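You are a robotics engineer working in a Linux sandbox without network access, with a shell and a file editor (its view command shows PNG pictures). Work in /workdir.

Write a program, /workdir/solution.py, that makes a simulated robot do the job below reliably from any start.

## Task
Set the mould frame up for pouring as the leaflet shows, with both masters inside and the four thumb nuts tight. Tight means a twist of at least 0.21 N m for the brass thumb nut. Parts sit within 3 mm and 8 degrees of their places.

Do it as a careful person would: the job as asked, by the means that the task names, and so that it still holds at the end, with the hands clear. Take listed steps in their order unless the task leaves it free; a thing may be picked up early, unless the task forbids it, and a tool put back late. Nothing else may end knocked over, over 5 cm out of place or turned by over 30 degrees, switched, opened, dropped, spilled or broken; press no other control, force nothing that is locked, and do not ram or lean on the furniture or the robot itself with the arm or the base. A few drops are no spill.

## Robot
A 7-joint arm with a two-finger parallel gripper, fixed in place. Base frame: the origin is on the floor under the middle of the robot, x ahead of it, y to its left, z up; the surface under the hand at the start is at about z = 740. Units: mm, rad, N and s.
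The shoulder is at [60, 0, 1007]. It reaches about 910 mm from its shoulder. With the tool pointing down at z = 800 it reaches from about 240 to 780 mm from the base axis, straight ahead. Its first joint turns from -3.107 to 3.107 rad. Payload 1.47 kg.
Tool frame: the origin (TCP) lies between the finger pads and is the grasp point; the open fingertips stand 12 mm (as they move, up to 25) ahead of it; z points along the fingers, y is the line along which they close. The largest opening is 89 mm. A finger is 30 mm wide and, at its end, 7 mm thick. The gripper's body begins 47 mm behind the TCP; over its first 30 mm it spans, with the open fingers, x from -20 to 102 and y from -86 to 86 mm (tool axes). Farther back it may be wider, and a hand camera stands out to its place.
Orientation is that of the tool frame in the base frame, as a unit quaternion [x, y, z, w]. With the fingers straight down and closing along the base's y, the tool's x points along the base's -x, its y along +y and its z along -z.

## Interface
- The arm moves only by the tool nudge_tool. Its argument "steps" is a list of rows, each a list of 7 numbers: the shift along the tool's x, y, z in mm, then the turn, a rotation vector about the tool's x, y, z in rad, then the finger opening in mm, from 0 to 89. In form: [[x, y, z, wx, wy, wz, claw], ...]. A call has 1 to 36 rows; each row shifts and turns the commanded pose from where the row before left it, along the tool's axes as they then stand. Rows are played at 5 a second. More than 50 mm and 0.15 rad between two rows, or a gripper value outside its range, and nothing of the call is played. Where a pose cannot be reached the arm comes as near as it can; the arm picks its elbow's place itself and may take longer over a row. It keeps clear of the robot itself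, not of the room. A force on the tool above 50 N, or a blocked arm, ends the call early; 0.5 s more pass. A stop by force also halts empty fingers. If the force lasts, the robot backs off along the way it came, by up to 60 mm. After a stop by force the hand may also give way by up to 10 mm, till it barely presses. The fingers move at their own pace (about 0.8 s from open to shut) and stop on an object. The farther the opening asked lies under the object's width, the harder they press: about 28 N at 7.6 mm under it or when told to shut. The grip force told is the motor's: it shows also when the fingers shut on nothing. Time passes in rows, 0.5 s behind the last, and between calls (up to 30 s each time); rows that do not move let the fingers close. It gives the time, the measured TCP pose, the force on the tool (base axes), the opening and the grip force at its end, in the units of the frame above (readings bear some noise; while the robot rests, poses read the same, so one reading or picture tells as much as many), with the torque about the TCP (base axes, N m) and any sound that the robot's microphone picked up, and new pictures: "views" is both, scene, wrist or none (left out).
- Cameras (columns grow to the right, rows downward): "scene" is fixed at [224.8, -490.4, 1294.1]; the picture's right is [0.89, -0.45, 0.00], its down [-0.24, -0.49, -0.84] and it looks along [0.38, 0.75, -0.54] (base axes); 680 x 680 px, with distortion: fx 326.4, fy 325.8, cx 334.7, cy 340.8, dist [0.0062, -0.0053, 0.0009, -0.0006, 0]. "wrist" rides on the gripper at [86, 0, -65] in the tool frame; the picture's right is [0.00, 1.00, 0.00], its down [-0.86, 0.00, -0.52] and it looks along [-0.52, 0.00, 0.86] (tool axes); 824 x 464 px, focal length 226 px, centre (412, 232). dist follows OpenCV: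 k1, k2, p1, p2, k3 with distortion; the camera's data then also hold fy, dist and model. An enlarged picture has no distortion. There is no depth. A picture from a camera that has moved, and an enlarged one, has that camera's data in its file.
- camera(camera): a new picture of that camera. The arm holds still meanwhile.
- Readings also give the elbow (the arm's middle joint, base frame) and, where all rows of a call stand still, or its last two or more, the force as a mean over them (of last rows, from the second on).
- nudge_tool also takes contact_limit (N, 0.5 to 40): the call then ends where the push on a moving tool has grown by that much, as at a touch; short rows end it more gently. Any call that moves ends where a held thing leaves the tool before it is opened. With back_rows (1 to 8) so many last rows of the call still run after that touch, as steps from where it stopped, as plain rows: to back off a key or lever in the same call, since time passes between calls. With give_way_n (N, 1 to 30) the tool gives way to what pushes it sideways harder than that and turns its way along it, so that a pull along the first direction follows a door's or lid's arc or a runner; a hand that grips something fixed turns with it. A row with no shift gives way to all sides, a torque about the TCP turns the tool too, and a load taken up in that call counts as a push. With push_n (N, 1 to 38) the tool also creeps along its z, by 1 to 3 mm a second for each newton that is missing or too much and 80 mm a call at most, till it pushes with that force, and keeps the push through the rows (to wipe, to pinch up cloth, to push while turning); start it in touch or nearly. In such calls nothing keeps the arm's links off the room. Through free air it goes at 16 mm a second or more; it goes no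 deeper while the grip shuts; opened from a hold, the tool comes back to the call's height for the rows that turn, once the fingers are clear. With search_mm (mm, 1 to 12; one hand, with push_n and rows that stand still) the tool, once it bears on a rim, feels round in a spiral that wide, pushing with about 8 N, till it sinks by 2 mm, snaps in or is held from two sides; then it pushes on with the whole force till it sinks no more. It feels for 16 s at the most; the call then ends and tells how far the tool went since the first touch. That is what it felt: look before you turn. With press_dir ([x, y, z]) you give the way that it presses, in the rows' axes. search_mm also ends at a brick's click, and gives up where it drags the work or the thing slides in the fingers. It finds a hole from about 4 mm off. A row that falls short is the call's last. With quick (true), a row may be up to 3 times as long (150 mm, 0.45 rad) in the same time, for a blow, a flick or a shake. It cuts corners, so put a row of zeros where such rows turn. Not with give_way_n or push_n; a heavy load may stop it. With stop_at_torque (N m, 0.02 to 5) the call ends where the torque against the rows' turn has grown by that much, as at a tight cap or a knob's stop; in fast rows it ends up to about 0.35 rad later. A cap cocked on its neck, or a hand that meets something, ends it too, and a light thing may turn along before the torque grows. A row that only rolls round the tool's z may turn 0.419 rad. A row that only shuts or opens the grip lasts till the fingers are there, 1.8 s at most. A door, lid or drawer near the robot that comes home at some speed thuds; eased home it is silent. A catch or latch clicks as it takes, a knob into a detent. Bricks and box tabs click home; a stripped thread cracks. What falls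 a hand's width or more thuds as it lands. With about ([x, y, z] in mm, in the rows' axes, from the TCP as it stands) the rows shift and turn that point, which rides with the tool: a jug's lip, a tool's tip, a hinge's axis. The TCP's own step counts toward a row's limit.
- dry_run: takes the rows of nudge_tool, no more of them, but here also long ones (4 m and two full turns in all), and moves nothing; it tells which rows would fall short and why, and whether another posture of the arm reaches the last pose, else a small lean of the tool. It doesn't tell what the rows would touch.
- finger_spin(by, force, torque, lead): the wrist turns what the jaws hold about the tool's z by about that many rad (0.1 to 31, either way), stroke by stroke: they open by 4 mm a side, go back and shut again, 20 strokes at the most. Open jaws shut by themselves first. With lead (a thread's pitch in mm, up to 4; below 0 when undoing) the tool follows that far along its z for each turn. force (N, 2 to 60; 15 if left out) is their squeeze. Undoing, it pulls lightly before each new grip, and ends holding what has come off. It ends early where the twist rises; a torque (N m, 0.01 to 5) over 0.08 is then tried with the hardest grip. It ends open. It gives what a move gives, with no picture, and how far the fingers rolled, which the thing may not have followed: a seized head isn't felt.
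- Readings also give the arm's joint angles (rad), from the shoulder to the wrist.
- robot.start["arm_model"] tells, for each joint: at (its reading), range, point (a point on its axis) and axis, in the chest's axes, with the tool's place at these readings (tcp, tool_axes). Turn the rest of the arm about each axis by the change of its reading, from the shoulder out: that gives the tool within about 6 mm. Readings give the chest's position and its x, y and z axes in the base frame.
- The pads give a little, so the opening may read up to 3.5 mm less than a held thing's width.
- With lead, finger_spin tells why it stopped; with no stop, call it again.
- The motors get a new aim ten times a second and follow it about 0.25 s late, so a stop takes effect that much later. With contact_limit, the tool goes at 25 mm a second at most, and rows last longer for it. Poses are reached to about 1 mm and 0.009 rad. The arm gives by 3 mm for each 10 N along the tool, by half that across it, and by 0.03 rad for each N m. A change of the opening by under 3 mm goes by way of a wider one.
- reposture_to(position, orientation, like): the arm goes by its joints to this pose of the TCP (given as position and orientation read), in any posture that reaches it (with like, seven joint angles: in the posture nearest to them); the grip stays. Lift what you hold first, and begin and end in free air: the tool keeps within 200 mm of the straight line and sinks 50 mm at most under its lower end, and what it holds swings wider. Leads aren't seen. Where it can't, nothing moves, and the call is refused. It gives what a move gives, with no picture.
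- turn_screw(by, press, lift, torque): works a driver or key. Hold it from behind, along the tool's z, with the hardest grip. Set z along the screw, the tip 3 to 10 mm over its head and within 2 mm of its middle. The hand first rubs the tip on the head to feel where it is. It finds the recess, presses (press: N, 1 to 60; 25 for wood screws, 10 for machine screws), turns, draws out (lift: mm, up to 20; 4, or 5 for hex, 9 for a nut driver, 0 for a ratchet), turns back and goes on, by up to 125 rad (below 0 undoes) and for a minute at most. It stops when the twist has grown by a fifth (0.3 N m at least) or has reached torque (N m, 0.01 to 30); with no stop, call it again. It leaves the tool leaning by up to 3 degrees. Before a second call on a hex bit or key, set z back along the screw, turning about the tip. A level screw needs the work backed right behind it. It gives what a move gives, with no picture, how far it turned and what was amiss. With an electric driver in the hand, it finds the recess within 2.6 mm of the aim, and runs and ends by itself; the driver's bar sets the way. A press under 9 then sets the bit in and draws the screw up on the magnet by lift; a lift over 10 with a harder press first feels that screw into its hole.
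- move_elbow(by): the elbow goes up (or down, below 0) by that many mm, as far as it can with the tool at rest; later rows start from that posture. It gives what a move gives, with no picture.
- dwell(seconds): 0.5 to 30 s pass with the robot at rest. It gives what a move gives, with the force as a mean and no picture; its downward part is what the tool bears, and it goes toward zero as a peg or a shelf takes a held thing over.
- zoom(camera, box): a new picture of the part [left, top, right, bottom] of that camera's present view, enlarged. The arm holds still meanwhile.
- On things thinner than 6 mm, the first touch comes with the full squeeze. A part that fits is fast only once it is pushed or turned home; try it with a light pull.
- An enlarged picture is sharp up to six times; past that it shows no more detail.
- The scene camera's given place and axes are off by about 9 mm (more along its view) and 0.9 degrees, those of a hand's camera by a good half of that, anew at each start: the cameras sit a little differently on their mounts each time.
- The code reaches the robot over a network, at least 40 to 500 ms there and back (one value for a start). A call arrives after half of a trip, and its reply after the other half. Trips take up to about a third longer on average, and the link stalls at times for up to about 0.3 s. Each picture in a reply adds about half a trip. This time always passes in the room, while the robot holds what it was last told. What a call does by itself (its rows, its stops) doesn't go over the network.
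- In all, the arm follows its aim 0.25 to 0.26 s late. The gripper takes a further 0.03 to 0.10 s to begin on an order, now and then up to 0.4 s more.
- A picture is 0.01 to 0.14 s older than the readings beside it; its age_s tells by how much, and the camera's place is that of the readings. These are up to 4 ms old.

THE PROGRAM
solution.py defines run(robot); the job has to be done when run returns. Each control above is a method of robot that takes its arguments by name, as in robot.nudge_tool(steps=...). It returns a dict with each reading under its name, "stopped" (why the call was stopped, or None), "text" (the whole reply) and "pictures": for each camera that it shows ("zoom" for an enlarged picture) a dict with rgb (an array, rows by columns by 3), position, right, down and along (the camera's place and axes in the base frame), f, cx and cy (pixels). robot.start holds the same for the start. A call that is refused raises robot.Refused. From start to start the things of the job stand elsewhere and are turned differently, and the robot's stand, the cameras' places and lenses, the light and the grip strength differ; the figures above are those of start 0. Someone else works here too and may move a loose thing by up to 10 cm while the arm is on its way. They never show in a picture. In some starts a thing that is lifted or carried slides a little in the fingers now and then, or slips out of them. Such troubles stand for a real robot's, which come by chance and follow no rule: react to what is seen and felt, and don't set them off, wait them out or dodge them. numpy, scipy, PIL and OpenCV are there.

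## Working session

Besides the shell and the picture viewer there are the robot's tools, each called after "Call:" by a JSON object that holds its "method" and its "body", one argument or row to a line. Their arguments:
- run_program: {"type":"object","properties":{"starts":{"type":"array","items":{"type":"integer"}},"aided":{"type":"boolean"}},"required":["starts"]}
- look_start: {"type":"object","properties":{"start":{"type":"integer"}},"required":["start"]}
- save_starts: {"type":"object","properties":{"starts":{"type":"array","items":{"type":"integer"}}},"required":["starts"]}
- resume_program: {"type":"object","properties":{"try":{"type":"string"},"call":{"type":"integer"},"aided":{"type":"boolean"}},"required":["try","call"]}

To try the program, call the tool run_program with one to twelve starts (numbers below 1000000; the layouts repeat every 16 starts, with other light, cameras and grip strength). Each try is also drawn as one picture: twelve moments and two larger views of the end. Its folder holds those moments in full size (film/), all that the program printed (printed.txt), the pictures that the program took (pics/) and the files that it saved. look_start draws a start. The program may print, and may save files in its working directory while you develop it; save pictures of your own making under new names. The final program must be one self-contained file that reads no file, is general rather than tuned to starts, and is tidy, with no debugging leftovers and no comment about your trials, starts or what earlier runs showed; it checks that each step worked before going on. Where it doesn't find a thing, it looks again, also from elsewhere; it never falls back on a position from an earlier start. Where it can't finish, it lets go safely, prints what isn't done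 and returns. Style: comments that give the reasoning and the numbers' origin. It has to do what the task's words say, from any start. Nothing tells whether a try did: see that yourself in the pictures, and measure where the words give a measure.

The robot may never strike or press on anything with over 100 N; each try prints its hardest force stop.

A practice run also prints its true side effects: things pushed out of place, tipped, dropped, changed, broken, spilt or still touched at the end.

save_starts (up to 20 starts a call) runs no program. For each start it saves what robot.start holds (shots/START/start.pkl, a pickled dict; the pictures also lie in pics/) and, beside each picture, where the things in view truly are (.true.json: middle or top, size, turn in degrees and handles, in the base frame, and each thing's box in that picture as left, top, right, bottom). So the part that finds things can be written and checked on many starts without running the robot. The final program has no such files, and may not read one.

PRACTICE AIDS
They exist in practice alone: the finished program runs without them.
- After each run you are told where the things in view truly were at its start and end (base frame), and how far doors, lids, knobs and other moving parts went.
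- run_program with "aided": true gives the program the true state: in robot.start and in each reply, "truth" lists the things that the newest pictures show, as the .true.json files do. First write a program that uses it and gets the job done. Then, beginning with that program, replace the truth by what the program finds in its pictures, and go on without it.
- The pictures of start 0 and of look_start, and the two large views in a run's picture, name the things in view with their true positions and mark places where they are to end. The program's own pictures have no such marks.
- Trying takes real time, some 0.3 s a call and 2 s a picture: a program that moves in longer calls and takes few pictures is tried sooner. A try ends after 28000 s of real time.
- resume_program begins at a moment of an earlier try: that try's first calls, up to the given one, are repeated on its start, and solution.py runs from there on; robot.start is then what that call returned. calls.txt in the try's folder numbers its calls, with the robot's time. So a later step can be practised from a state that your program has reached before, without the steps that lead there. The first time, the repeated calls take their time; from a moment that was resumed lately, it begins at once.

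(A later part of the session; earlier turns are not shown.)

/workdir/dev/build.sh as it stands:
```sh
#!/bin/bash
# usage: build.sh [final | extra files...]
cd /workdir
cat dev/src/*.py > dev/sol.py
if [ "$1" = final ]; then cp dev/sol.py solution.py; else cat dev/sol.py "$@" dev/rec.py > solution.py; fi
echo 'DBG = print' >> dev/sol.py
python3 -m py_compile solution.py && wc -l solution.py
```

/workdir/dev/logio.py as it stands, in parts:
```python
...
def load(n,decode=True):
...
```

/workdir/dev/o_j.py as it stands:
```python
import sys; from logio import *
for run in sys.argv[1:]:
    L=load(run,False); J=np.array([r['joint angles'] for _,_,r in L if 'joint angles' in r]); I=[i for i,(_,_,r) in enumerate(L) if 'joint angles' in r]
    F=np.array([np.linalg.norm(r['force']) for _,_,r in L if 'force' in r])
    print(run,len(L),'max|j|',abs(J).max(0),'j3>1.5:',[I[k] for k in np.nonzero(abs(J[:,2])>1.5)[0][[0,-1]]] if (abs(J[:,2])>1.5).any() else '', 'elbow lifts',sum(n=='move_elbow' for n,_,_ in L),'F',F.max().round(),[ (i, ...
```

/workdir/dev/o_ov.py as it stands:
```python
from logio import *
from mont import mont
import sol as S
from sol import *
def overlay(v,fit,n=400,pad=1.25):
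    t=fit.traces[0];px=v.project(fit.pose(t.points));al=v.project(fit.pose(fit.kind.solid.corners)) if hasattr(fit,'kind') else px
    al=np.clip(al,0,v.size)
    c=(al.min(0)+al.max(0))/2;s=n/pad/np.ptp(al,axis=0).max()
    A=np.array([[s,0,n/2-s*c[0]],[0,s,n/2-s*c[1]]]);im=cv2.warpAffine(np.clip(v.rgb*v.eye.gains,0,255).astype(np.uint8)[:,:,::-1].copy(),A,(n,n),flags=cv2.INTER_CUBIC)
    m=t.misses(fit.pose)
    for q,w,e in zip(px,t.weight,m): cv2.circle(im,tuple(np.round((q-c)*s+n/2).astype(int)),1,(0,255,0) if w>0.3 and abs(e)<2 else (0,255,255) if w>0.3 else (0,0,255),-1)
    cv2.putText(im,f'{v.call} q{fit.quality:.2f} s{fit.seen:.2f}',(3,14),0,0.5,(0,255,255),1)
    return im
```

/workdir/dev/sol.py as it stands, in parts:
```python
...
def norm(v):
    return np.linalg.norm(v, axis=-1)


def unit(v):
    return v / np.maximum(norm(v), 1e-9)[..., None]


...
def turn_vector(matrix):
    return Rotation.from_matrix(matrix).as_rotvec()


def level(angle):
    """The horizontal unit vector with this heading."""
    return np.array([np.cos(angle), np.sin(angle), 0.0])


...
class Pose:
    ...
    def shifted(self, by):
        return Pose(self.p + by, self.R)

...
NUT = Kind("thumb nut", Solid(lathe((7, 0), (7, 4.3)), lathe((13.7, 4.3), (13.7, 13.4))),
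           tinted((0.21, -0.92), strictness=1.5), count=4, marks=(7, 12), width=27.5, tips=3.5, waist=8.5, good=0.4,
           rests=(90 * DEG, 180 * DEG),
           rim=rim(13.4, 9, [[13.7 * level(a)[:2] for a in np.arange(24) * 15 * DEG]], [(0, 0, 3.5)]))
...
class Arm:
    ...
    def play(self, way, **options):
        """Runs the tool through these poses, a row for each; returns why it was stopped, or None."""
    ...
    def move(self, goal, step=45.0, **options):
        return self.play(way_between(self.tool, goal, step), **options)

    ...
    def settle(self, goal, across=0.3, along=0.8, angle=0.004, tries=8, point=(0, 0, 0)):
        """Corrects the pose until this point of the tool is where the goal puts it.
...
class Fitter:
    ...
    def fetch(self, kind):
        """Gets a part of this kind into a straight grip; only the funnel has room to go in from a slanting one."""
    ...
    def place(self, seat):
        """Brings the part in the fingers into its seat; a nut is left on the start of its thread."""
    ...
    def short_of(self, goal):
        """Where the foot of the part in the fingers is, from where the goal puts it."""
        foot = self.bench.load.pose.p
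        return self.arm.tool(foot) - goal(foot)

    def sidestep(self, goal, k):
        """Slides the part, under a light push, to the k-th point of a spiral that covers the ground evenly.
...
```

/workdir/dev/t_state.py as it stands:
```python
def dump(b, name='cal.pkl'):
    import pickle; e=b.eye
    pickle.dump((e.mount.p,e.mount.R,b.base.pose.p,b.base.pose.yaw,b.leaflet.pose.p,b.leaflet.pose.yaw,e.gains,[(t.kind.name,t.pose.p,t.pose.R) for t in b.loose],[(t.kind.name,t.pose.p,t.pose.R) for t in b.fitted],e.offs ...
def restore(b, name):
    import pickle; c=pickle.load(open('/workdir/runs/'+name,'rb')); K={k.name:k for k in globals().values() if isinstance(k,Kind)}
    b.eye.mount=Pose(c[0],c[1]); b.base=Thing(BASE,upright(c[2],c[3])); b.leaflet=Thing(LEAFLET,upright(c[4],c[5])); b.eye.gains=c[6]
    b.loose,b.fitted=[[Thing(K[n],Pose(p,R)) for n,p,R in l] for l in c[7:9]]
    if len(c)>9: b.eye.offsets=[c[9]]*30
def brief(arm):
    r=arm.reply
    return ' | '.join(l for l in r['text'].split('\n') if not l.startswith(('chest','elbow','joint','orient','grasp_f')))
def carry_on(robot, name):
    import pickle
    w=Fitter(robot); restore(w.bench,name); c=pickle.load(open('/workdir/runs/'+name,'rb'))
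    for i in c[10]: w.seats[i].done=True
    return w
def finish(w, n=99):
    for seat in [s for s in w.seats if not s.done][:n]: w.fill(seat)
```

Call:
{"method": "run_program", "body": {
  "starts": [9,11,12,15]
}}

```text
start 9: the program ran to its end; ended at 1584 s after 701 calls; force stops 0; side effects: none; picture: runs/021_start9/film.png
truly, at the start (base frame, mm): mould frame base middle [382.0, 281.0, 788.0], turned -36.0 degrees; toadstool master middle [396.0, 80.0, 762.0], turned 82.0 degrees; acorn master middle [568.0, 50.0, 762.0], turned -42.0 degrees; blue register key middle [277.0, 209.0, 751.0], turned -138.0 degrees; blue register key middle [511.0, -20.0, 751.0], turned -92.0 degrees; blue register key middle [298.0, 147.0, 751.0], turned -66.0 degrees; blue register key middle [431.0, 45.0, 751.0], turned -172.0 degrees; slotted corner post middle [107.0, 391.0, 770.0], turned 21.0 degrees; slotted corner post middle [117.0, 474.0, 770.0], turned -143.0 degrees; slotted corner post middle [141.0, 363.0, 770.0], turned -29.0 degrees; slotted corner post middle [346.0, 633.0, 770.0], turned 103.0 degrees; short acrylic wall middle [498.0, 128.0, 778.0], turned -45.0 degrees; short acrylic wall middle [524.0, 154.0, 778.0], turned -45.0 degrees; long acrylic wall middle [550.0, 180.0, 778.0], turned -45.0 degrees; long acrylic wall middle [576.0, 206.0, 778.0], turned -45.0 degrees; teal top plate middle [241.0, 425.0, 758.0], turned -36.0 degrees
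truly, at the end (base frame, mm): mould frame base middle [380.0, 281.0, 788.0], turned -36.0 degrees; toadstool master middle [363.0, 294.0, 779.0], turned 26.0 degrees; acorn master middle [399.0, 268.0, 779.0], turned 12.0 degrees; blue register key middle [366.0, 330.0, 768.0], turned -94.0 degrees; blue register key middle [431.0, 282.0, 768.0], turned 3.0 degrees; blue register key middle [331.0, 281.0, 768.0], turned -92.0 degrees; blue register key middle [395.0, 234.0, 768.0], turned -49.0 degrees; slotted corner post middle [358.0, 360.0, 787.0], turned -37.0 degrees; slotted corner post middle [403.0, 202.0, 787.0], turned -127.0 degrees; slotted corner post middle [298.0, 279.0, 787.0], turned -126.0 degrees; slotted corner post middle [463.0, 283.0, 787.0], turned 54.0 degrees; short acrylic wall middle [328.0, 320.0, 787.0], turned 54.0 degrees; short acrylic wall middle [433.0, 243.0, 787.0], turned 54.0 degrees; long acrylic wall middle [351.0, 240.0, 787.0], turned -36.0 degrees; long acrylic wall middle [410.0, 321.0, 787.0], turned -36.0 degrees; teal top plate middle [380.0, 281.0, 821.0], turned -36.0 degrees
The mould frame is set up for pouring.
 2 troubles

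start 11: the program ran to its end; ended at 1681 s after 874 calls; force stops 0; side effects: none; picture: runs/021_start11/film.png
truly, at the start (base frame, mm): mould frame base middle [443.0, 262.0, 788.0], turned -45.0 degrees; toadstool master middle [202.0, 294.0, 762.0], turned 41.0 degrees; acorn master middle [264.0, 230.0, 762.0], turned -125.0 degrees; blue register key middle [302.0, 267.0, 751.0], turned -128.0 degrees; blue register key middle [718.0, 70.0, 751.0], turned 157.0 degrees; blue register key middle [324.0, 146.0, 751.0], turned -36.0 degrees; blue register key middle [494.0, -25.0, 751.0], turned -24.0 degrees; slotted corner post middle [156.0, 325.0, 770.0], turned 147.0 degrees; slotted corner post middle [178.0, 444.0, 770.0], turned -116.0 degrees; slotted corner post middle [177.0, 382.0, 770.0], turned 121.0 degrees; slotted corner post middle [409.0, 104.0, 770.0], turned 18.0 degrees; short acrylic wall middle [513.0, 36.0, 778.0], turned -54.0 degrees; short acrylic wall middle [543.0, 58.0, 778.0], turned -54.0 degrees; long acrylic wall middle [573.0, 80.0, 778.0], turned -54.0 degrees; long acrylic wall middle [603.0, 101.0, 778.0], turned -54.0 degrees; teal top plate middle [305.0, 410.0, 758.0], turned -42.0 degrees
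truly, at the end (base frame, mm): mould frame base middle [442.0, 262.0, 788.0], turned -45.0 degrees; toadstool master middle [428.0, 277.0, 779.0], turned -124.0 degrees; acorn master middle [460.0, 246.0, 779.0], turned -129.0 degrees; blue register key middle [435.0, 312.0, 768.0], turned -84.0 degrees; blue register key middle [492.0, 255.0, 768.0], turned 153.0 degrees; blue register key middle [394.0, 269.0, 768.0], turned 18.0 degrees; blue register key middle [450.0, 213.0, 768.0], turned 1.0 degrees; slotted corner post middle [361.0, 273.0, 787.0], turned 134.0 degrees; slotted corner post middle [523.0, 252.0, 787.0], turned 46.0 degrees; slotted corner post middle [454.0, 181.0, 787.0], turned 136.0 degrees; slotted corner post middle [431.0, 343.0, 787.0], turned -48.0 degrees; short acrylic wall middle [396.0, 308.0, 787.0], turned 46.0 degrees; short acrylic wall middle [489.0, 216.0, 787.0], turned 45.0 degrees; long acrylic wall middle [408.0, 226.0, 787.0], turned -45.0 degrees; long acrylic wall middle [478.0, 297.0, 787.0], turned -45.0 degrees; teal top plate middle [443.0, 263.0, 821.0], turned -45.0 degrees
The mould frame is set up for pouring.
 7 troubles

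start 12: the program ran to its end; ended at 1438 s after 673 calls; force stops 0; side effects: none; picture: runs/021_start12/film.png
truly, at the start (base frame, mm): mould frame base middle [396.0, 378.0, 788.0], turned -136.0 degrees; toadstool master middle [311.0, 269.0, 762.0], turned 160.0 degrees; acorn master middle [359.0, 230.0, 762.0], turned -46.0 degrees; blue register key middle [506.0, 46.0, 751.0], turned 152.0 degrees; blue register key middle [470.0, 106.0, 751.0], turned -36.0 degrees; blue register key middle [634.0, 133.0, 751.0], turned 30.0 degrees; blue register key middle [428.0, 133.0, 751.0], turned -57.0 degrees; slotted corner post middle [246.0, 346.0, 770.0], turned 47.0 degrees; slotted corner post middle [236.0, 280.0, 770.0], turned -124.0 degrees; slotted corner post middle [137.0, 425.0, 770.0], turned -101.0 degrees; slotted corner post middle [397.0, 188.0, 770.0], turned 9.0 degrees; short acrylic wall middle [483.0, 189.0, 778.0], turned -33.0 degrees; short acrylic wall middle [503.0, 220.0, 778.0], turned -33.0 degrees; long acrylic wall middle [523.0, 251.0, 778.0], turned -33.0 degrees; long acrylic wall middle [544.0, 282.0, 778.0], turned -33.0 degrees; teal top plate middle [242.0, 532.0, 758.0], turned -69.0 degrees
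truly, at the end (base frame, mm): mould frame base middle [395.0, 379.0, 788.0], turned -136.0 degrees; toadstool master middle [411.0, 395.0, 779.0], turned 164.0 degrees; acorn master middle [378.0, 363.0, 779.0], turned -31.0 degrees; blue register key middle [345.0, 372.0, 768.0], turned 169.0 degrees; blue register key middle [445.0, 385.0, 768.0], turned -62.0 degrees; blue register key middle [388.0, 330.0, 768.0], turned 102.0 degrees; blue register key middle [403.0, 429.0, 768.0], turned -63.0 degrees; slotted corner post middle [313.0, 369.0, 787.0], turned 42.0 degrees; slotted corner post middle [407.0, 460.0, 787.0], turned -45.0 degrees; slotted corner post middle [384.0, 297.0, 787.0], turned -133.0 degrees; slotted corner post middle [477.0, 389.0, 787.0], turned -46.0 degrees; short acrylic wall middle [442.0, 425.0, 787.0], turned 134.0 degrees; short acrylic wall middle [348.0, 333.0, 787.0], turned 134.0 degrees; long acrylic wall middle [361.0, 415.0, 787.0], turned 44.0 degrees; long acrylic wall middle [431.0, 344.0, 787.0], turned 44.0 degrees; teal top plate middle [395.0, 380.0, 821.0], turned 44.0 degrees
The mould frame is set up for pouring.
 1 troubles

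start 15: the program ran to its end; ended at 1683 s after 729 calls; force stops 0; side effects: none; picture: runs/021_start15/film.png
truly, at the start (base frame, mm): mould frame base middle [479.0, 27.0, 788.0], turned -83.0 degrees; toadstool master middle [349.0, 59.0, 762.0], turned 82.0 degrees; acorn master middle [334.0, 263.0, 762.0], turned 47.0 degrees; blue register key middle [635.0, -223.0, 751.0], turned -60.0 degrees; blue register key middle [510.0, -363.0, 751.0], turned -48.0 degrees; blue register key middle [680.0, -223.0, 751.0], turned -135.0 degrees; blue register key middle [404.0, -311.0, 751.0], turned 14.0 degrees; slotted corner post middle [399.0, 347.0, 770.0], turned -108.0 degrees; slotted corner post middle [332.0, 180.0, 770.0], turned -68.0 degrees; slotted corner post middle [521.0, 341.0, 770.0], turned 169.0 degrees; slotted corner post middle [377.0, 154.0, 770.0], turned 65.0 degrees; short acrylic wall middle [440.0, -191.0, 778.0], turned -110.0 degrees; short acrylic wall middle [474.0, -204.0, 778.0], turned -110.0 degrees; long acrylic wall middle [509.0, -217.0, 778.0], turned -110.0 degrees; long acrylic wall middle [544.0, -230.0, 778.0], turned -110.0 degrees; teal top plate middle [517.0, 224.0, 758.0], turned -94.0 degrees
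truly, at the end (base frame, mm): mould frame base middle [479.0, 29.0, 788.0], turned -83.0 degrees; toadstool master middle [477.0, 51.0, 779.0], turned 178.0 degrees; acorn master middle [483.0, 5.0, 779.0], turned 14.0 degrees; blue register key middle [454.0, -14.0, 768.0], turned 77.0 degrees; blue register key middle [505.0, 72.0, 768.0], turned 28.0 degrees; blue register key middle [514.0, -8.0, 768.0], turned -79.0 degrees; blue register key middle [445.0, 64.0, 768.0], turned 64.0 degrees; slotted corner post middle [437.0, -42.0, 787.0], turned -174.0 degrees; slotted corner post middle [422.0, 87.0, 787.0], turned -82.0 degrees; slotted corner post middle [536.0, -31.0, 787.0], turned 6.0 degrees; slotted corner post middle [522.0, 99.0, 787.0], turned 11.0 degrees; short acrylic wall middle [472.0, 93.0, 787.0], turned 7.0 degrees; short acrylic wall middle [487.0, -37.0, 787.0], turned 7.0 degrees; long acrylic wall middle [430.0, 22.0, 787.0], turned -84.0 degrees; long acrylic wall middle [530.0, 34.0, 787.0], turned -84.0 degrees; teal top plate middle [480.0, 29.0, 821.0], turned -83.0 degrees
The mould frame is set up for pouring.
 1 troubles
```

```bash
cd /workdir; cat > dev/tr.sh <<'E'
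#!/bin/bash
# tr.sh run [start] [before] [maxlines]
for d in $(printf "/workdir/runs/%03d_start" $1)${2:-*}; do
echo "== ${d##*start}"; grep -E '^ *[0-9]+ ' $d/out.txt | grep -v -E '^ *[0-9]* (state|rack)' | grep --no-group-separator -B${3:-0} -E 'TROUBLE|SLID|felt top|fallen|lost|relaxed|lacks \[.[a-z]' | head -${4:-25} | cut -c1-150; done
E
dev/tr.sh 21; grep -h -E 'spun.*torque' runs/021_*/out.txt | awk '{print $3}' | tr '\n' ' '; cd dev; python3 o_j.py 21_9 21_11 21_12 21_15
```

```text
== 11
  68 TROUBLE a blue key is not where it was |  27.5
 314 TROUBLE the arm was stopped on its way: stopped in row 2: the held thing left the tool; the commanded pose is now the measured one | stopped in r
 428    hold [-0.52  0.08 -0.1 ] [ 0.35  0.06 -1.56] -2.0 0.75 0.99 SLID
 559    felt top [1.5 0.6 0. ] [0.5 0.5 2.3] True
 640 TROUBLE a thumb nut has not gone on its rod |  28.2
 659 TROUBLE a thumb nut has not gone on its rod |  28.2
 674 TROUBLE a thumb nut has not gone on its rod |  28.2
 728 TROUBLE a thumb nut has not gone on its rod |  27.5
 822 TROUBLE a thumb nut has not gone on its rod |  27.3
== 12
 119 TROUBLE a blue key is not where it was |  28.4
 565    felt top [0.6 0.1 0.5] [0.4 0.1 0.2] True
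== 15
 467    hold [-0.24  0.04 -0.06] [-1.53  0.2  -4.6 ] 24.0 0.67 0.84 SLID
 498    felt top [-0.6  1.7 -0.1] [-1.  -0.3  0.2] True
 672 TROUBLE a thumb nut has not gone on its rod |  27.7
== 9
 215 TROUBLE a toadstool master is not where it was |  47.2
 268    relaxed [0.611, -0.03, 0.103, 1.843, 0.002, 1.33, 1.126] None
 382    hold [-0.09  0.1  -0.06] [-0.81  0.12 -5.62] 14.0 0.73 0.98 SLID
 407    hold [ 0.13 -0.38 -0.01] [ -2.1   -0.64 -13.73] 25.0 0.59 0.87 SLID
 434    felt top [0.1 0.1 0.3] [ 0.5 -0.3  2. ] True
 569 TROUBLE a thumb nut has not gone on its rod |  28.1
38.3 37.8 37.4 41.3 38.1 38.6 38.8 37.9 38.1 38.6 37.9 38.4 49.7 38.8 38.4 38.4 21_9 702 max|j| [1.76 1.14 2.48 2.93 0.74 1.62 3.06] j3>1.5: [261, 267] elbow lifts 6 F 10.0 []
21_11 875 max|j| [2.18 1.11 1.21 2.84 0.84 1.61 2.91] j3>1.5:  elbow lifts 4 F 12.0 [(313, 'thud')]
21_12 674 max|j| [1.17 1.18 0.91 2.74 1.09 1.54 2.77] j3>1.5:  elbow lifts 0 F 4.0 []
21_15 730 max|j| [2.01 1.07 2.08 2.9  0.66 1.64 2.78] j3>1.5: [25, 35] elbow lifts 5 F 9.0 []
```

```bash
cd /workdir && awk '$1>=620 && $1<=712' runs/021_start11/out.txt | cut -c1-140; grep -B9 'TROUBLE a thumb' runs/021_start15/out.txt runs/021_start9/out.txt -h | cut -c1-140;  grep -h spun runs/021_start9/out.txt | cut -c1-110; awk '$1>=300 && $1<=345' runs/021_start11/out.txt | cut -c1-140;
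```

```text
 623 thumb nut [658.  -5. 740.] seen [-2.1  1.1  0. ] 0.71 1.0 tilt 0 0 gap 25.0
 625    width 28.2 [0.4 0.3 0.2] [-0.1 -0.5  0.3] 20.9
 630    base [-0.23 -0.21  0.06] 3 0.9 0.75
 632    hold [0.43 0.12 0.16] [-0.3   0.18  0.89] -6.0 0.68 0.75 
 632    rod [ 0.31 -0.5   0.  ] 0.94 1.0
 636    first [ 0.  -0.7 10.8]
 636    touch 0 [ 0.  -0.7 10.8]
 637    started [-0.1 -0.8 10.4] [-1.8 -1.   1.8] None
 638    started [-0.3 -0.5 10.7] [-0.5  0.1 -0.9] None
 639    started [ 0.  -0.6 10.6] [-1.2 -1.   1.9] None
 640    started [-0.3 -0.6 10.5] [-1.1 -2.   1.5] None
 640 TROUBLE a thumb nut has not gone on its rod |  28.2
 644    base [-0.01  0.11 -0.12] -1 0.87 0.76
 646    hold [ 0.02 -0.02  0.09] [-0.39  0.04  0.54] -13.0 0.68 0.75 
 646    rod [ 0.45 -0.27  0.  ] 0.98 1.0
 649    first [ 0.3 -0.8 10.9]
 655    touch 6 [ 0.2 -1.1 10.7]
 656    started [ 0.8 -1.3 11.1] [-2.7 -0.3  2.6] None
 657    started [ 0.4 -1.4 10.6] [-1.7 -0.7  1. ] None
 658    started [ 0.6 -1.3 10.8] [-2.9 -0.5  1.6] None
 659    started [ 0.6 -1.2 10.7] [-0.6 -0.3  0.8] None
 659 TROUBLE a thumb nut has not gone on its rod |  28.2
 663    base [-0.05  0.05  0.13] 1 0.88 0.75
 665    hold [ 0.39 -0.09  0.13] [-0.44  0.05  0.78] -36.0 0.6 0.75 
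 665    rod [ 0.35 -0.44  0.  ] 1.0 1.0
 669    first [ 0.6 -0.5 11.2]
 670    touch 1 [-0.2 -0.5 10.7]
 671    started [-0.8 -0.  11. ] [-1.  -3.3  2. ] None
 672    started [-0.8 -0.2 11. ] [-2.  -4.9  2.8] None
 673    started [-0.9  0.2 11.3] [-0.5 -1.4  2.9] None
 674    started [-0.8  0.1 11.2] [-0.4 -2.1  1.5] None
 674 TROUBLE a thumb nut has not gone on its rod |  28.2
 678    hold [ 0.11 -0.04  0.05] [-0.31 -0.04  0.32] -36.0 0.51 0.67 
 681    set down 0 [149.4 465.1 740.5] [ 0.4 -0.8  0.5] True
 703 survey lacks [] 5
 703 state 16 t 1034.9
 707 thumb nut [149. 467. 740.] seen [ 0.2 -0.9  0. ] 0.86 1.0 tilt 0 0 gap 25.0
 710    width 27.5 [ 0.   0.2 -0. ] [ 0.1 -0.3 -0.3] 25.0
 656    base [-0.42 -0.14  0.2 ] 0 0.92 0.66
 658    hold [ 0.11 -0.1   0.08] [-0.32 -0.1   0.49] -1.0 0.76 0.83 
 658    rod [-0.19 -0.86  0.  ] 0.82 1.0
 662    first [ 0.3  0.5 11.9]
 668    touch 6 [-0.4 -0.1 10.8]
 669    started [ 0.6 -0.1 11.6] [-2.8  0.3  0.8] None
 670    started [ 1.7 -0.3 12. ] [-0.2  0.1  2.4] None
 671    started [ 0.9 -0.  11.9] [-3.7  1.4  3.5] None
 672    started [ 1.5 -0.  12.1] [-0.4 -0.3  2.6] None
 672 TROUBLE a thumb nut has not gone on its rod |  27.7
--
 553    base [-0.35 -0.16 -0.02] 2 0.79 0.75
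 555    hold [0.07 0.04 0.1 ] [-0.27  0.07  0.46] -6.0 0.67 0.72 
 555    rod [0.52 0.34 0.  ] 1.0 1.0
 561    first [ 0.2  0.3 11.6]
 565    touch 4 [-0.1 -0.4 10.7]
 566    started [-0.4  0.5 11.5] [-1.9 -2.8  2.3] None
 567    started [-0.3  0.6 11.4] [-0.2 -0.7  0.8] None
 568    started [-0.3  0.4 11.2] [-1.6 -2.8  1.3] None
 569    started [-0.3  0.5 11.1] [-1.1 -4.   1.4] None
 569 TROUBLE a thumb nut has not gone on its rod |  28.1
 527    spun 19.7 7 [-0.9  0.7  1.4] [-0.3 -0.4  1.1  2.6  0.5  0.8  3.1] None
 530    spun 39.2 9 [-0.3  1.3  1.3] [ 0.1 -0.2  0.8  2.6  0.2  0.8  2.6] None
 533    spun 45.8 7 [-0.4  0.8 -2.5] [ 0.2 -0.2  0.7  2.6  0.2  0.7  0.2] None
 536    spun 49.7 4 [-0.6  0.7 -1.4] [ 0.3 -0.2  0.6  2.6  0.2  0.7  0.1] the twist at the wrist rose to the t
 581    spun 19.0 7 [0.1 0.3 2.3] [ 0.6  0.2  0.   2.1 -0.   0.8  2.7] None
 584    spun 38.2 7 [-0.2 -0.1 -0.8] [ 0.6  0.2 -0.   2.1  0.   0.8  2.8] None
 587    spun 38.8 2 [ 0.   0.3 -1.3] [ 0.2  0.2  0.4  2.1 -0.1  0.8 -0.9] the twist at the wrist rose to the t
 616    spun 19.0 7 [-0.6  0.5  0.8] [ 0.7  0.2  0.2  2.2 -0.1  0.8  2.8] None
 619    spun 38.0 7 [-0.7 -0.1  1.9] [ 0.7  0.1  0.2  2.2 -0.1  0.8  2.6] None
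 622    spun 38.4 2 [-1.1 -0.4  0.3] [ 0.4  0.2  0.5  2.2 -0.1  0.8 -0.2] the twist at the wrist rose to the t
 664    spun 19.0 7 [-1.3 -1.   2.3] [ 0.1 -0.1  0.4  2.5  0.   0.7  2.7] None
 667    spun 38.0 7 [-1.1 -1.4 -1. ] [ 0.2 -0.1  0.4  2.5  0.   0.7  2.6] None
 670    spun 38.4 2 [-1.5 -1.  -0.3] [ 0.3 -0.1  0.3  2.5  0.   0.7 -0.2] the twist at the wrist rose to the t
 303    base [0.01 0.1  0.  ] -1 1.0 0.68
 303    sits [ 0.62 -0.46 -0.21] -0.2 0.76 1.0
 303 state 6 t 368.8
 307 corner post [156. 325. 740.] seen [-0.1 -0.4  0. ] 0.97 1.0 tilt 0 0 gap 25.0
 311    width 21.7 [0.  0.4 0. ] [ 0.7 -0.7 -0.1] 21.0
 314 TROUBLE the arm was stopped on its way: stopped in row 2: the held thing left the tool; the commanded pose is now the measured one | st
 336 rack 0.56 [-48.  -8.   0.] 126.0
 340 rack 0.7 [0. 0. 0.] 126.0
 340 survey lacks [] 17
 340 state 6 t 421.4
 344 corner post [159. 325. 740.] seen [ 0.  -0.3  0. ] 0.97 1.0 tilt 0 0 gap 25.0
```

```bash
cd /workdir && ls runs/021_start11/state6*.pkl; cat > dev/t_tmp.py <<'E'
def run(robot):
    w=carry_on(robot,'021_start11/state619.pkl'); b=w.bench; arm=w.arm
    seat=[s for s in w.seats if not s.done][0]
    class Got(Exception): pass
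    def grab(goal,rim): raise Got(goal)
    fh=w.find_hole; w.find_hole=grab
    w.fetch(NUT)
    try: w.place(seat)
    except Got as g: goal0=g.args[0]
    w.find_hole=fh
    rng=np.random.default_rng(1)
    for trial in range(24):
        mode='ABD'[trial%3]
        if trial%3==0: off=level(rng.uniform(0,6.3))*rng.uniform(0.4,1.3)
        goal=goal0.shifted(off); rim=seat.depth
        arm.move(goal.shifted(Z*(rim+4)),3); arm.settle(goal.shifted(Z*(rim+3)),0.5,1,0.007,3,point=b.load.pose.p)
        arm.move(arm.tool.shifted(-7*Z),1.2,contact_limit=3)
        hs=[w.short_of(goal)[2].round(1)]; aim=np.zeros(3)
        for k in range(12):
            if w.short_of(goal)[2]<9.3: break
            t=arm.tool; pd=(-t.R[2]).tolist()
            if mode=='A':
                f=arm.force*(1,1,0); sh=unit(f)*0.5 if norm(f)>0.9 else level(2.4*k)*0.5
                arm.play([t.shifted(sh*s) for s in (0.35,0.7,1,1,1)],push_n=3,press_dir=pd)
            if mode=='B': arm.play([t]*8,push_n=4,give_way_n=1,press_dir=pd)
            if mode=='D': w.sidestep(goal,k)
            hs.append(w.short_of(goal)[2].round(1))
        print(mode,off[:2].round(1),k,w.short_of(goal0).round(1),round(norm(turn_vector(goal.R@arm.tool.R.T))*1e3),*hs)
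        arm.move(arm.tool.shifted(Z*(rim+4-w.short_of(goal)[2])),2,contact_limit=6)
E
dev/build.sh dev/t_state.py dev/t_tmp.py
```

```text
runs/021_start11/state619.pkl
1768 solution.py
```

Call:
{"method": "resume_program", "body": {
  "try": "021_start11",
  "call": 619
}}

```text
start 11: the program ran to its end; ended at 1445 s after 365 calls; force stops 0; side effects: frame nut is still touched; picture: runs/022_start11/film.png
truly, at the start (base frame, mm): mould frame base middle [443.0, 262.0, 788.0], turned -45.0 degrees; toadstool master middle [202.0, 294.0, 762.0], turned 41.0 degrees; acorn master middle [264.0, 230.0, 762.0], turned -125.0 degrees; blue register key middle [302.0, 267.0, 751.0], turned -128.0 degrees; blue register key middle [718.0, 70.0, 751.0], turned 157.0 degrees; blue register key middle [324.0, 146.0, 751.0], turned -36.0 degrees; blue register key middle [494.0, -25.0, 751.0], turned -24.0 degrees; slotted corner post middle [156.0, 325.0, 770.0], turned 147.0 degrees; slotted corner post middle [178.0, 444.0, 770.0], turned -116.0 degrees; slotted corner post middle [177.0, 382.0, 770.0], turned 121.0 degrees; slotted corner post middle [409.0, 104.0, 770.0], turned 18.0 degrees; short acrylic wall middle [513.0, 36.0, 778.0], turned -54.0 degrees; short acrylic wall middle [543.0, 58.0, 778.0], turned -54.0 degrees; long acrylic wall middle [573.0, 80.0, 778.0], turned -54.0 degrees; long acrylic wall middle [603.0, 101.0, 778.0], turned -54.0 degrees; teal top plate middle [305.0, 410.0, 758.0], turned -42.0 degrees
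truly, at the end (base frame, mm): mould frame base middle [442.0, 261.0, 788.0], turned -45.0 degrees; toadstool master middle [428.0, 277.0, 779.0], turned -125.0 degrees; acorn master middle [460.0, 245.0, 779.0], turned -129.0 degrees; blue register key middle [394.0, 269.0, 768.0], turned 18.0 degrees; blue register key middle [449.0, 212.0, 768.0], turned 1.0 degrees; slotted corner post middle [361.0, 272.0, 787.0], turned 134.0 degrees; slotted corner post middle [523.0, 250.0, 787.0], turned 46.0 degrees; slotted corner post middle [453.0, 180.0, 787.0], turned 135.0 degrees; slotted corner post middle [432.0, 343.0, 787.0], turned -49.0 degrees; short acrylic wall middle [397.0, 307.0, 787.0], turned 45.0 degrees; short acrylic wall middle [488.0, 215.0, 787.0], turned 45.0 degrees; long acrylic wall middle [407.0, 225.0, 787.0], turned -45.0 degrees; long acrylic wall middle [478.0, 296.0, 787.0], turned -45.0 degrees; teal top plate middle [443.0, 262.0, 821.0], turned -45.0 degrees; orange pouring cone middle [363.0, 635.0, 765.0], turned 85.0 degrees; brass thumb nut middle [524.0, 254.0, 848.0], turned -90.0 degrees
0 troubles
```

```bash
cd /workdir && cut -c1-150 runs/022_start11/out.txt
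```

```text
   6 thumb nut [658.  -5. 740.] seen [-2.3  1.2  0. ] 0.69 1.0 tilt 0 0 gap 25.0
  10    width 28.1 [0.1 0.2 0. ] [0.4 0.1 0.1] 21.3
  15    base [-0.32  0.08  0.09] 2 0.89 0.75
  17    hold [0.33 0.04 0.13] [-0.37  0.01  0.88] -9.0 0.6 0.76 
  17    rod [ 0.37 -0.43  0.  ] 1.0 1.0
A [-1.3 -0.1] 3 [-1.5 -1.4  8.3] 4 10.7 10.7 10.4 8.3
B [-1.3 -0.1] 2 [-1.  -2.1  5.8] 3 10.8 10.4 5.8
D [-1.3 -0.1] 11 [-1.1 -0.1 11.3] 10 11.2 11.1 11.1 11.2 11.5 11.6 12.1 12.0 10.6 10.3 10.6 11.0 11.3
A [0.8 1. ] 11 [ 1.3  1.5 11.7] 5 11.8 11.7 11.7 11.7 11.7 11.7 11.7 11.7 11.7 11.7 11.7 11.7 11.7
B [0.8 1. ] 11 [ 0.2  1.2 11.7] 5 11.7 11.7 11.7 11.7 11.7 11.7 11.7 11.7 11.7 11.7 11.7 11.7 11.7
D [0.8 1. ] 11 [ 2.2  1.7 11.6] 3 11.5 11.7 11.7 11.7 11.7 11.7 11.7 11.7 11.7 11.7 11.7 11.6 11.6
A [-0.3  0.7] 11 [-0.2 -1.9  8. ] 1 11.6 11.5 11.6 11.6 11.5 11.4 11.6 10.4 10.4 10.4 10.3 10.2 8.0
B [-0.3  0.7] 11 [ 0.2  1.2 11.4] 8 11.5 11.5 11.5 11.5 11.5 11.5 11.5 11.5 11.5 11.4 11.4 11.4 11.4
D [-0.3  0.7] 11 [-0.2 -0.5 10.6] 4 11.5 11.5 11.5 11.4 10.9 11.2 11.3 11.4 11.6 11.5 11.4 11.3 10.6
A [ 0.4 -0.7] 3 [-0.8 -1.5  7.9] 3 10.6 10.4 10.2 7.9
B [ 0.4 -0.7] 2 [-1.  -1.8  5.7] 9 11.3 9.8 5.7
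D [ 0.4 -0.7] 11 [ 1.  -0.  11.9] 3 11.7 11.7 11.7 11.7 11.7 11.7 11.6 11.6 11.8 11.7 11.7 11.7 11.9
A [-0.4 -0.1] 11 [-0.6 -0.1 11.8] 2 11.7 11.8 11.8 11.9 11.9 11.9 11.9 11.9 11.9 11.9 11.8 11.8 11.8
B [-0.4 -0.1] 11 [-0.4  0.5 11.7] 5 11.8 11.7 11.7 11.7 11.7 11.7 11.7 11.7 11.7 11.7 11.7 11.7 11.7
D [-0.4 -0.1] 11 [ 0.4  0.2 11.7] 6 11.7 11.7 11.7 11.5 11.5 11.5 11.8 11.6 11.7 11.7 11.7 11.7 11.7
A [ 0.  -0.9] 8 [-1.6 -2.7  8.3] 3 11.8 11.8 11.5 11.5 11.1 11.1 10.9 10.4 8.3
B [ 0.  -0.9] 11 [ 0.1 -0.2 11.7] 5 11.8 11.7 11.8 11.7 11.7 11.7 11.7 11.7 11.7 11.7 11.7 11.7 11.7
D [ 0.  -0.9] 8 [-0.7 -2.5  6.4] 6 11.1 11.0 10.8 11.0 11.3 11.4 11.3 9.7 6.4
A [-0.5  1. ] 11 [-0.5  0.3 11.8] 4 11.7 11.7 11.6 11.6 11.7 11.7 11.8 11.8 11.8 11.8 11.8 11.8 11.8
B [-0.5  1. ] 11 [-0.   1.  11.7] 3 11.7 11.7 11.7 11.7 11.7 11.7 11.7 11.7 11.7 11.7 11.7 11.7 11.7
D [-0.5  1. ] 11 [-0.4 -0.6 10.7] 5 11.9 11.9 11.9 12.0 11.9 11.9 11.9 11.8 11.8 11.7 11.7 11.8 10.7
A [-0.3  0.8] 11 [-0.1  0.2 11.7] 5 11.8 11.8 11.8 11.7 11.7 11.7 11.7 11.7 11.7 11.7 11.7 11.7 11.7
B [-0.3  0.8] 11 [ 0.5  0.9 11.6] 5 11.6 11.6 11.6 11.6 11.6 11.6 11.6 11.6 11.6 11.6 11.6 11.6 11.6
D [-0.3  0.8] 11 [-0.3  0.6 10.7] 9 11.7 11.8 11.8 10.9 10.9 11.0 11.0 10.8 10.8 10.8 10.8 10.8 10.7
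```

```bash
cd /workdir/dev && OMP_NUM_THREADS=1 python3 fitio.py 4 380 21_11:623,632.0,632.1,630.1 21_15:658.0,656.1 21_9:555.0,553.1
```

```text
21_11 623 refit NUT [-2.07  1.1   0.  ] 0.69 was [-2.09  1.12  0.  ] 0.71
21_11 632.0 check_load NUT [-0.06 -0.43  0.15] 0.66 was [-0.07 -0.44  0.16] 0.68
21_11 632.1 check_load NUT [0.29 0.2  3.89] 0.75 was [0.29 0.2  3.89] 0.75
21_11 630.1 place ROD_TIP [ 0.31 -0.5   0.  ] 0.94 was [ 0.31 -0.5   0.  ] 0.94
21_15 658.0 check_load NUT [-0.15  0.04  0.08] 0.73 was [-0.14  0.04  0.08] 0.76
21_15 656.1 place ROD_TIP [-0.2  -0.89  0.  ] 0.85 was [-0.19 -0.86  0.  ] 0.82
21_9: 555.0 check_load NUT [ 0.04 -0.07  0.09] 0.68 was [ 0.02 -0.08  0.1 ] 0.67
21_9: 553.1 place ROD_TIP [0.52 0.34 0.  ] 0.98 was [0.52 0.34 0.  ] 1.0
```

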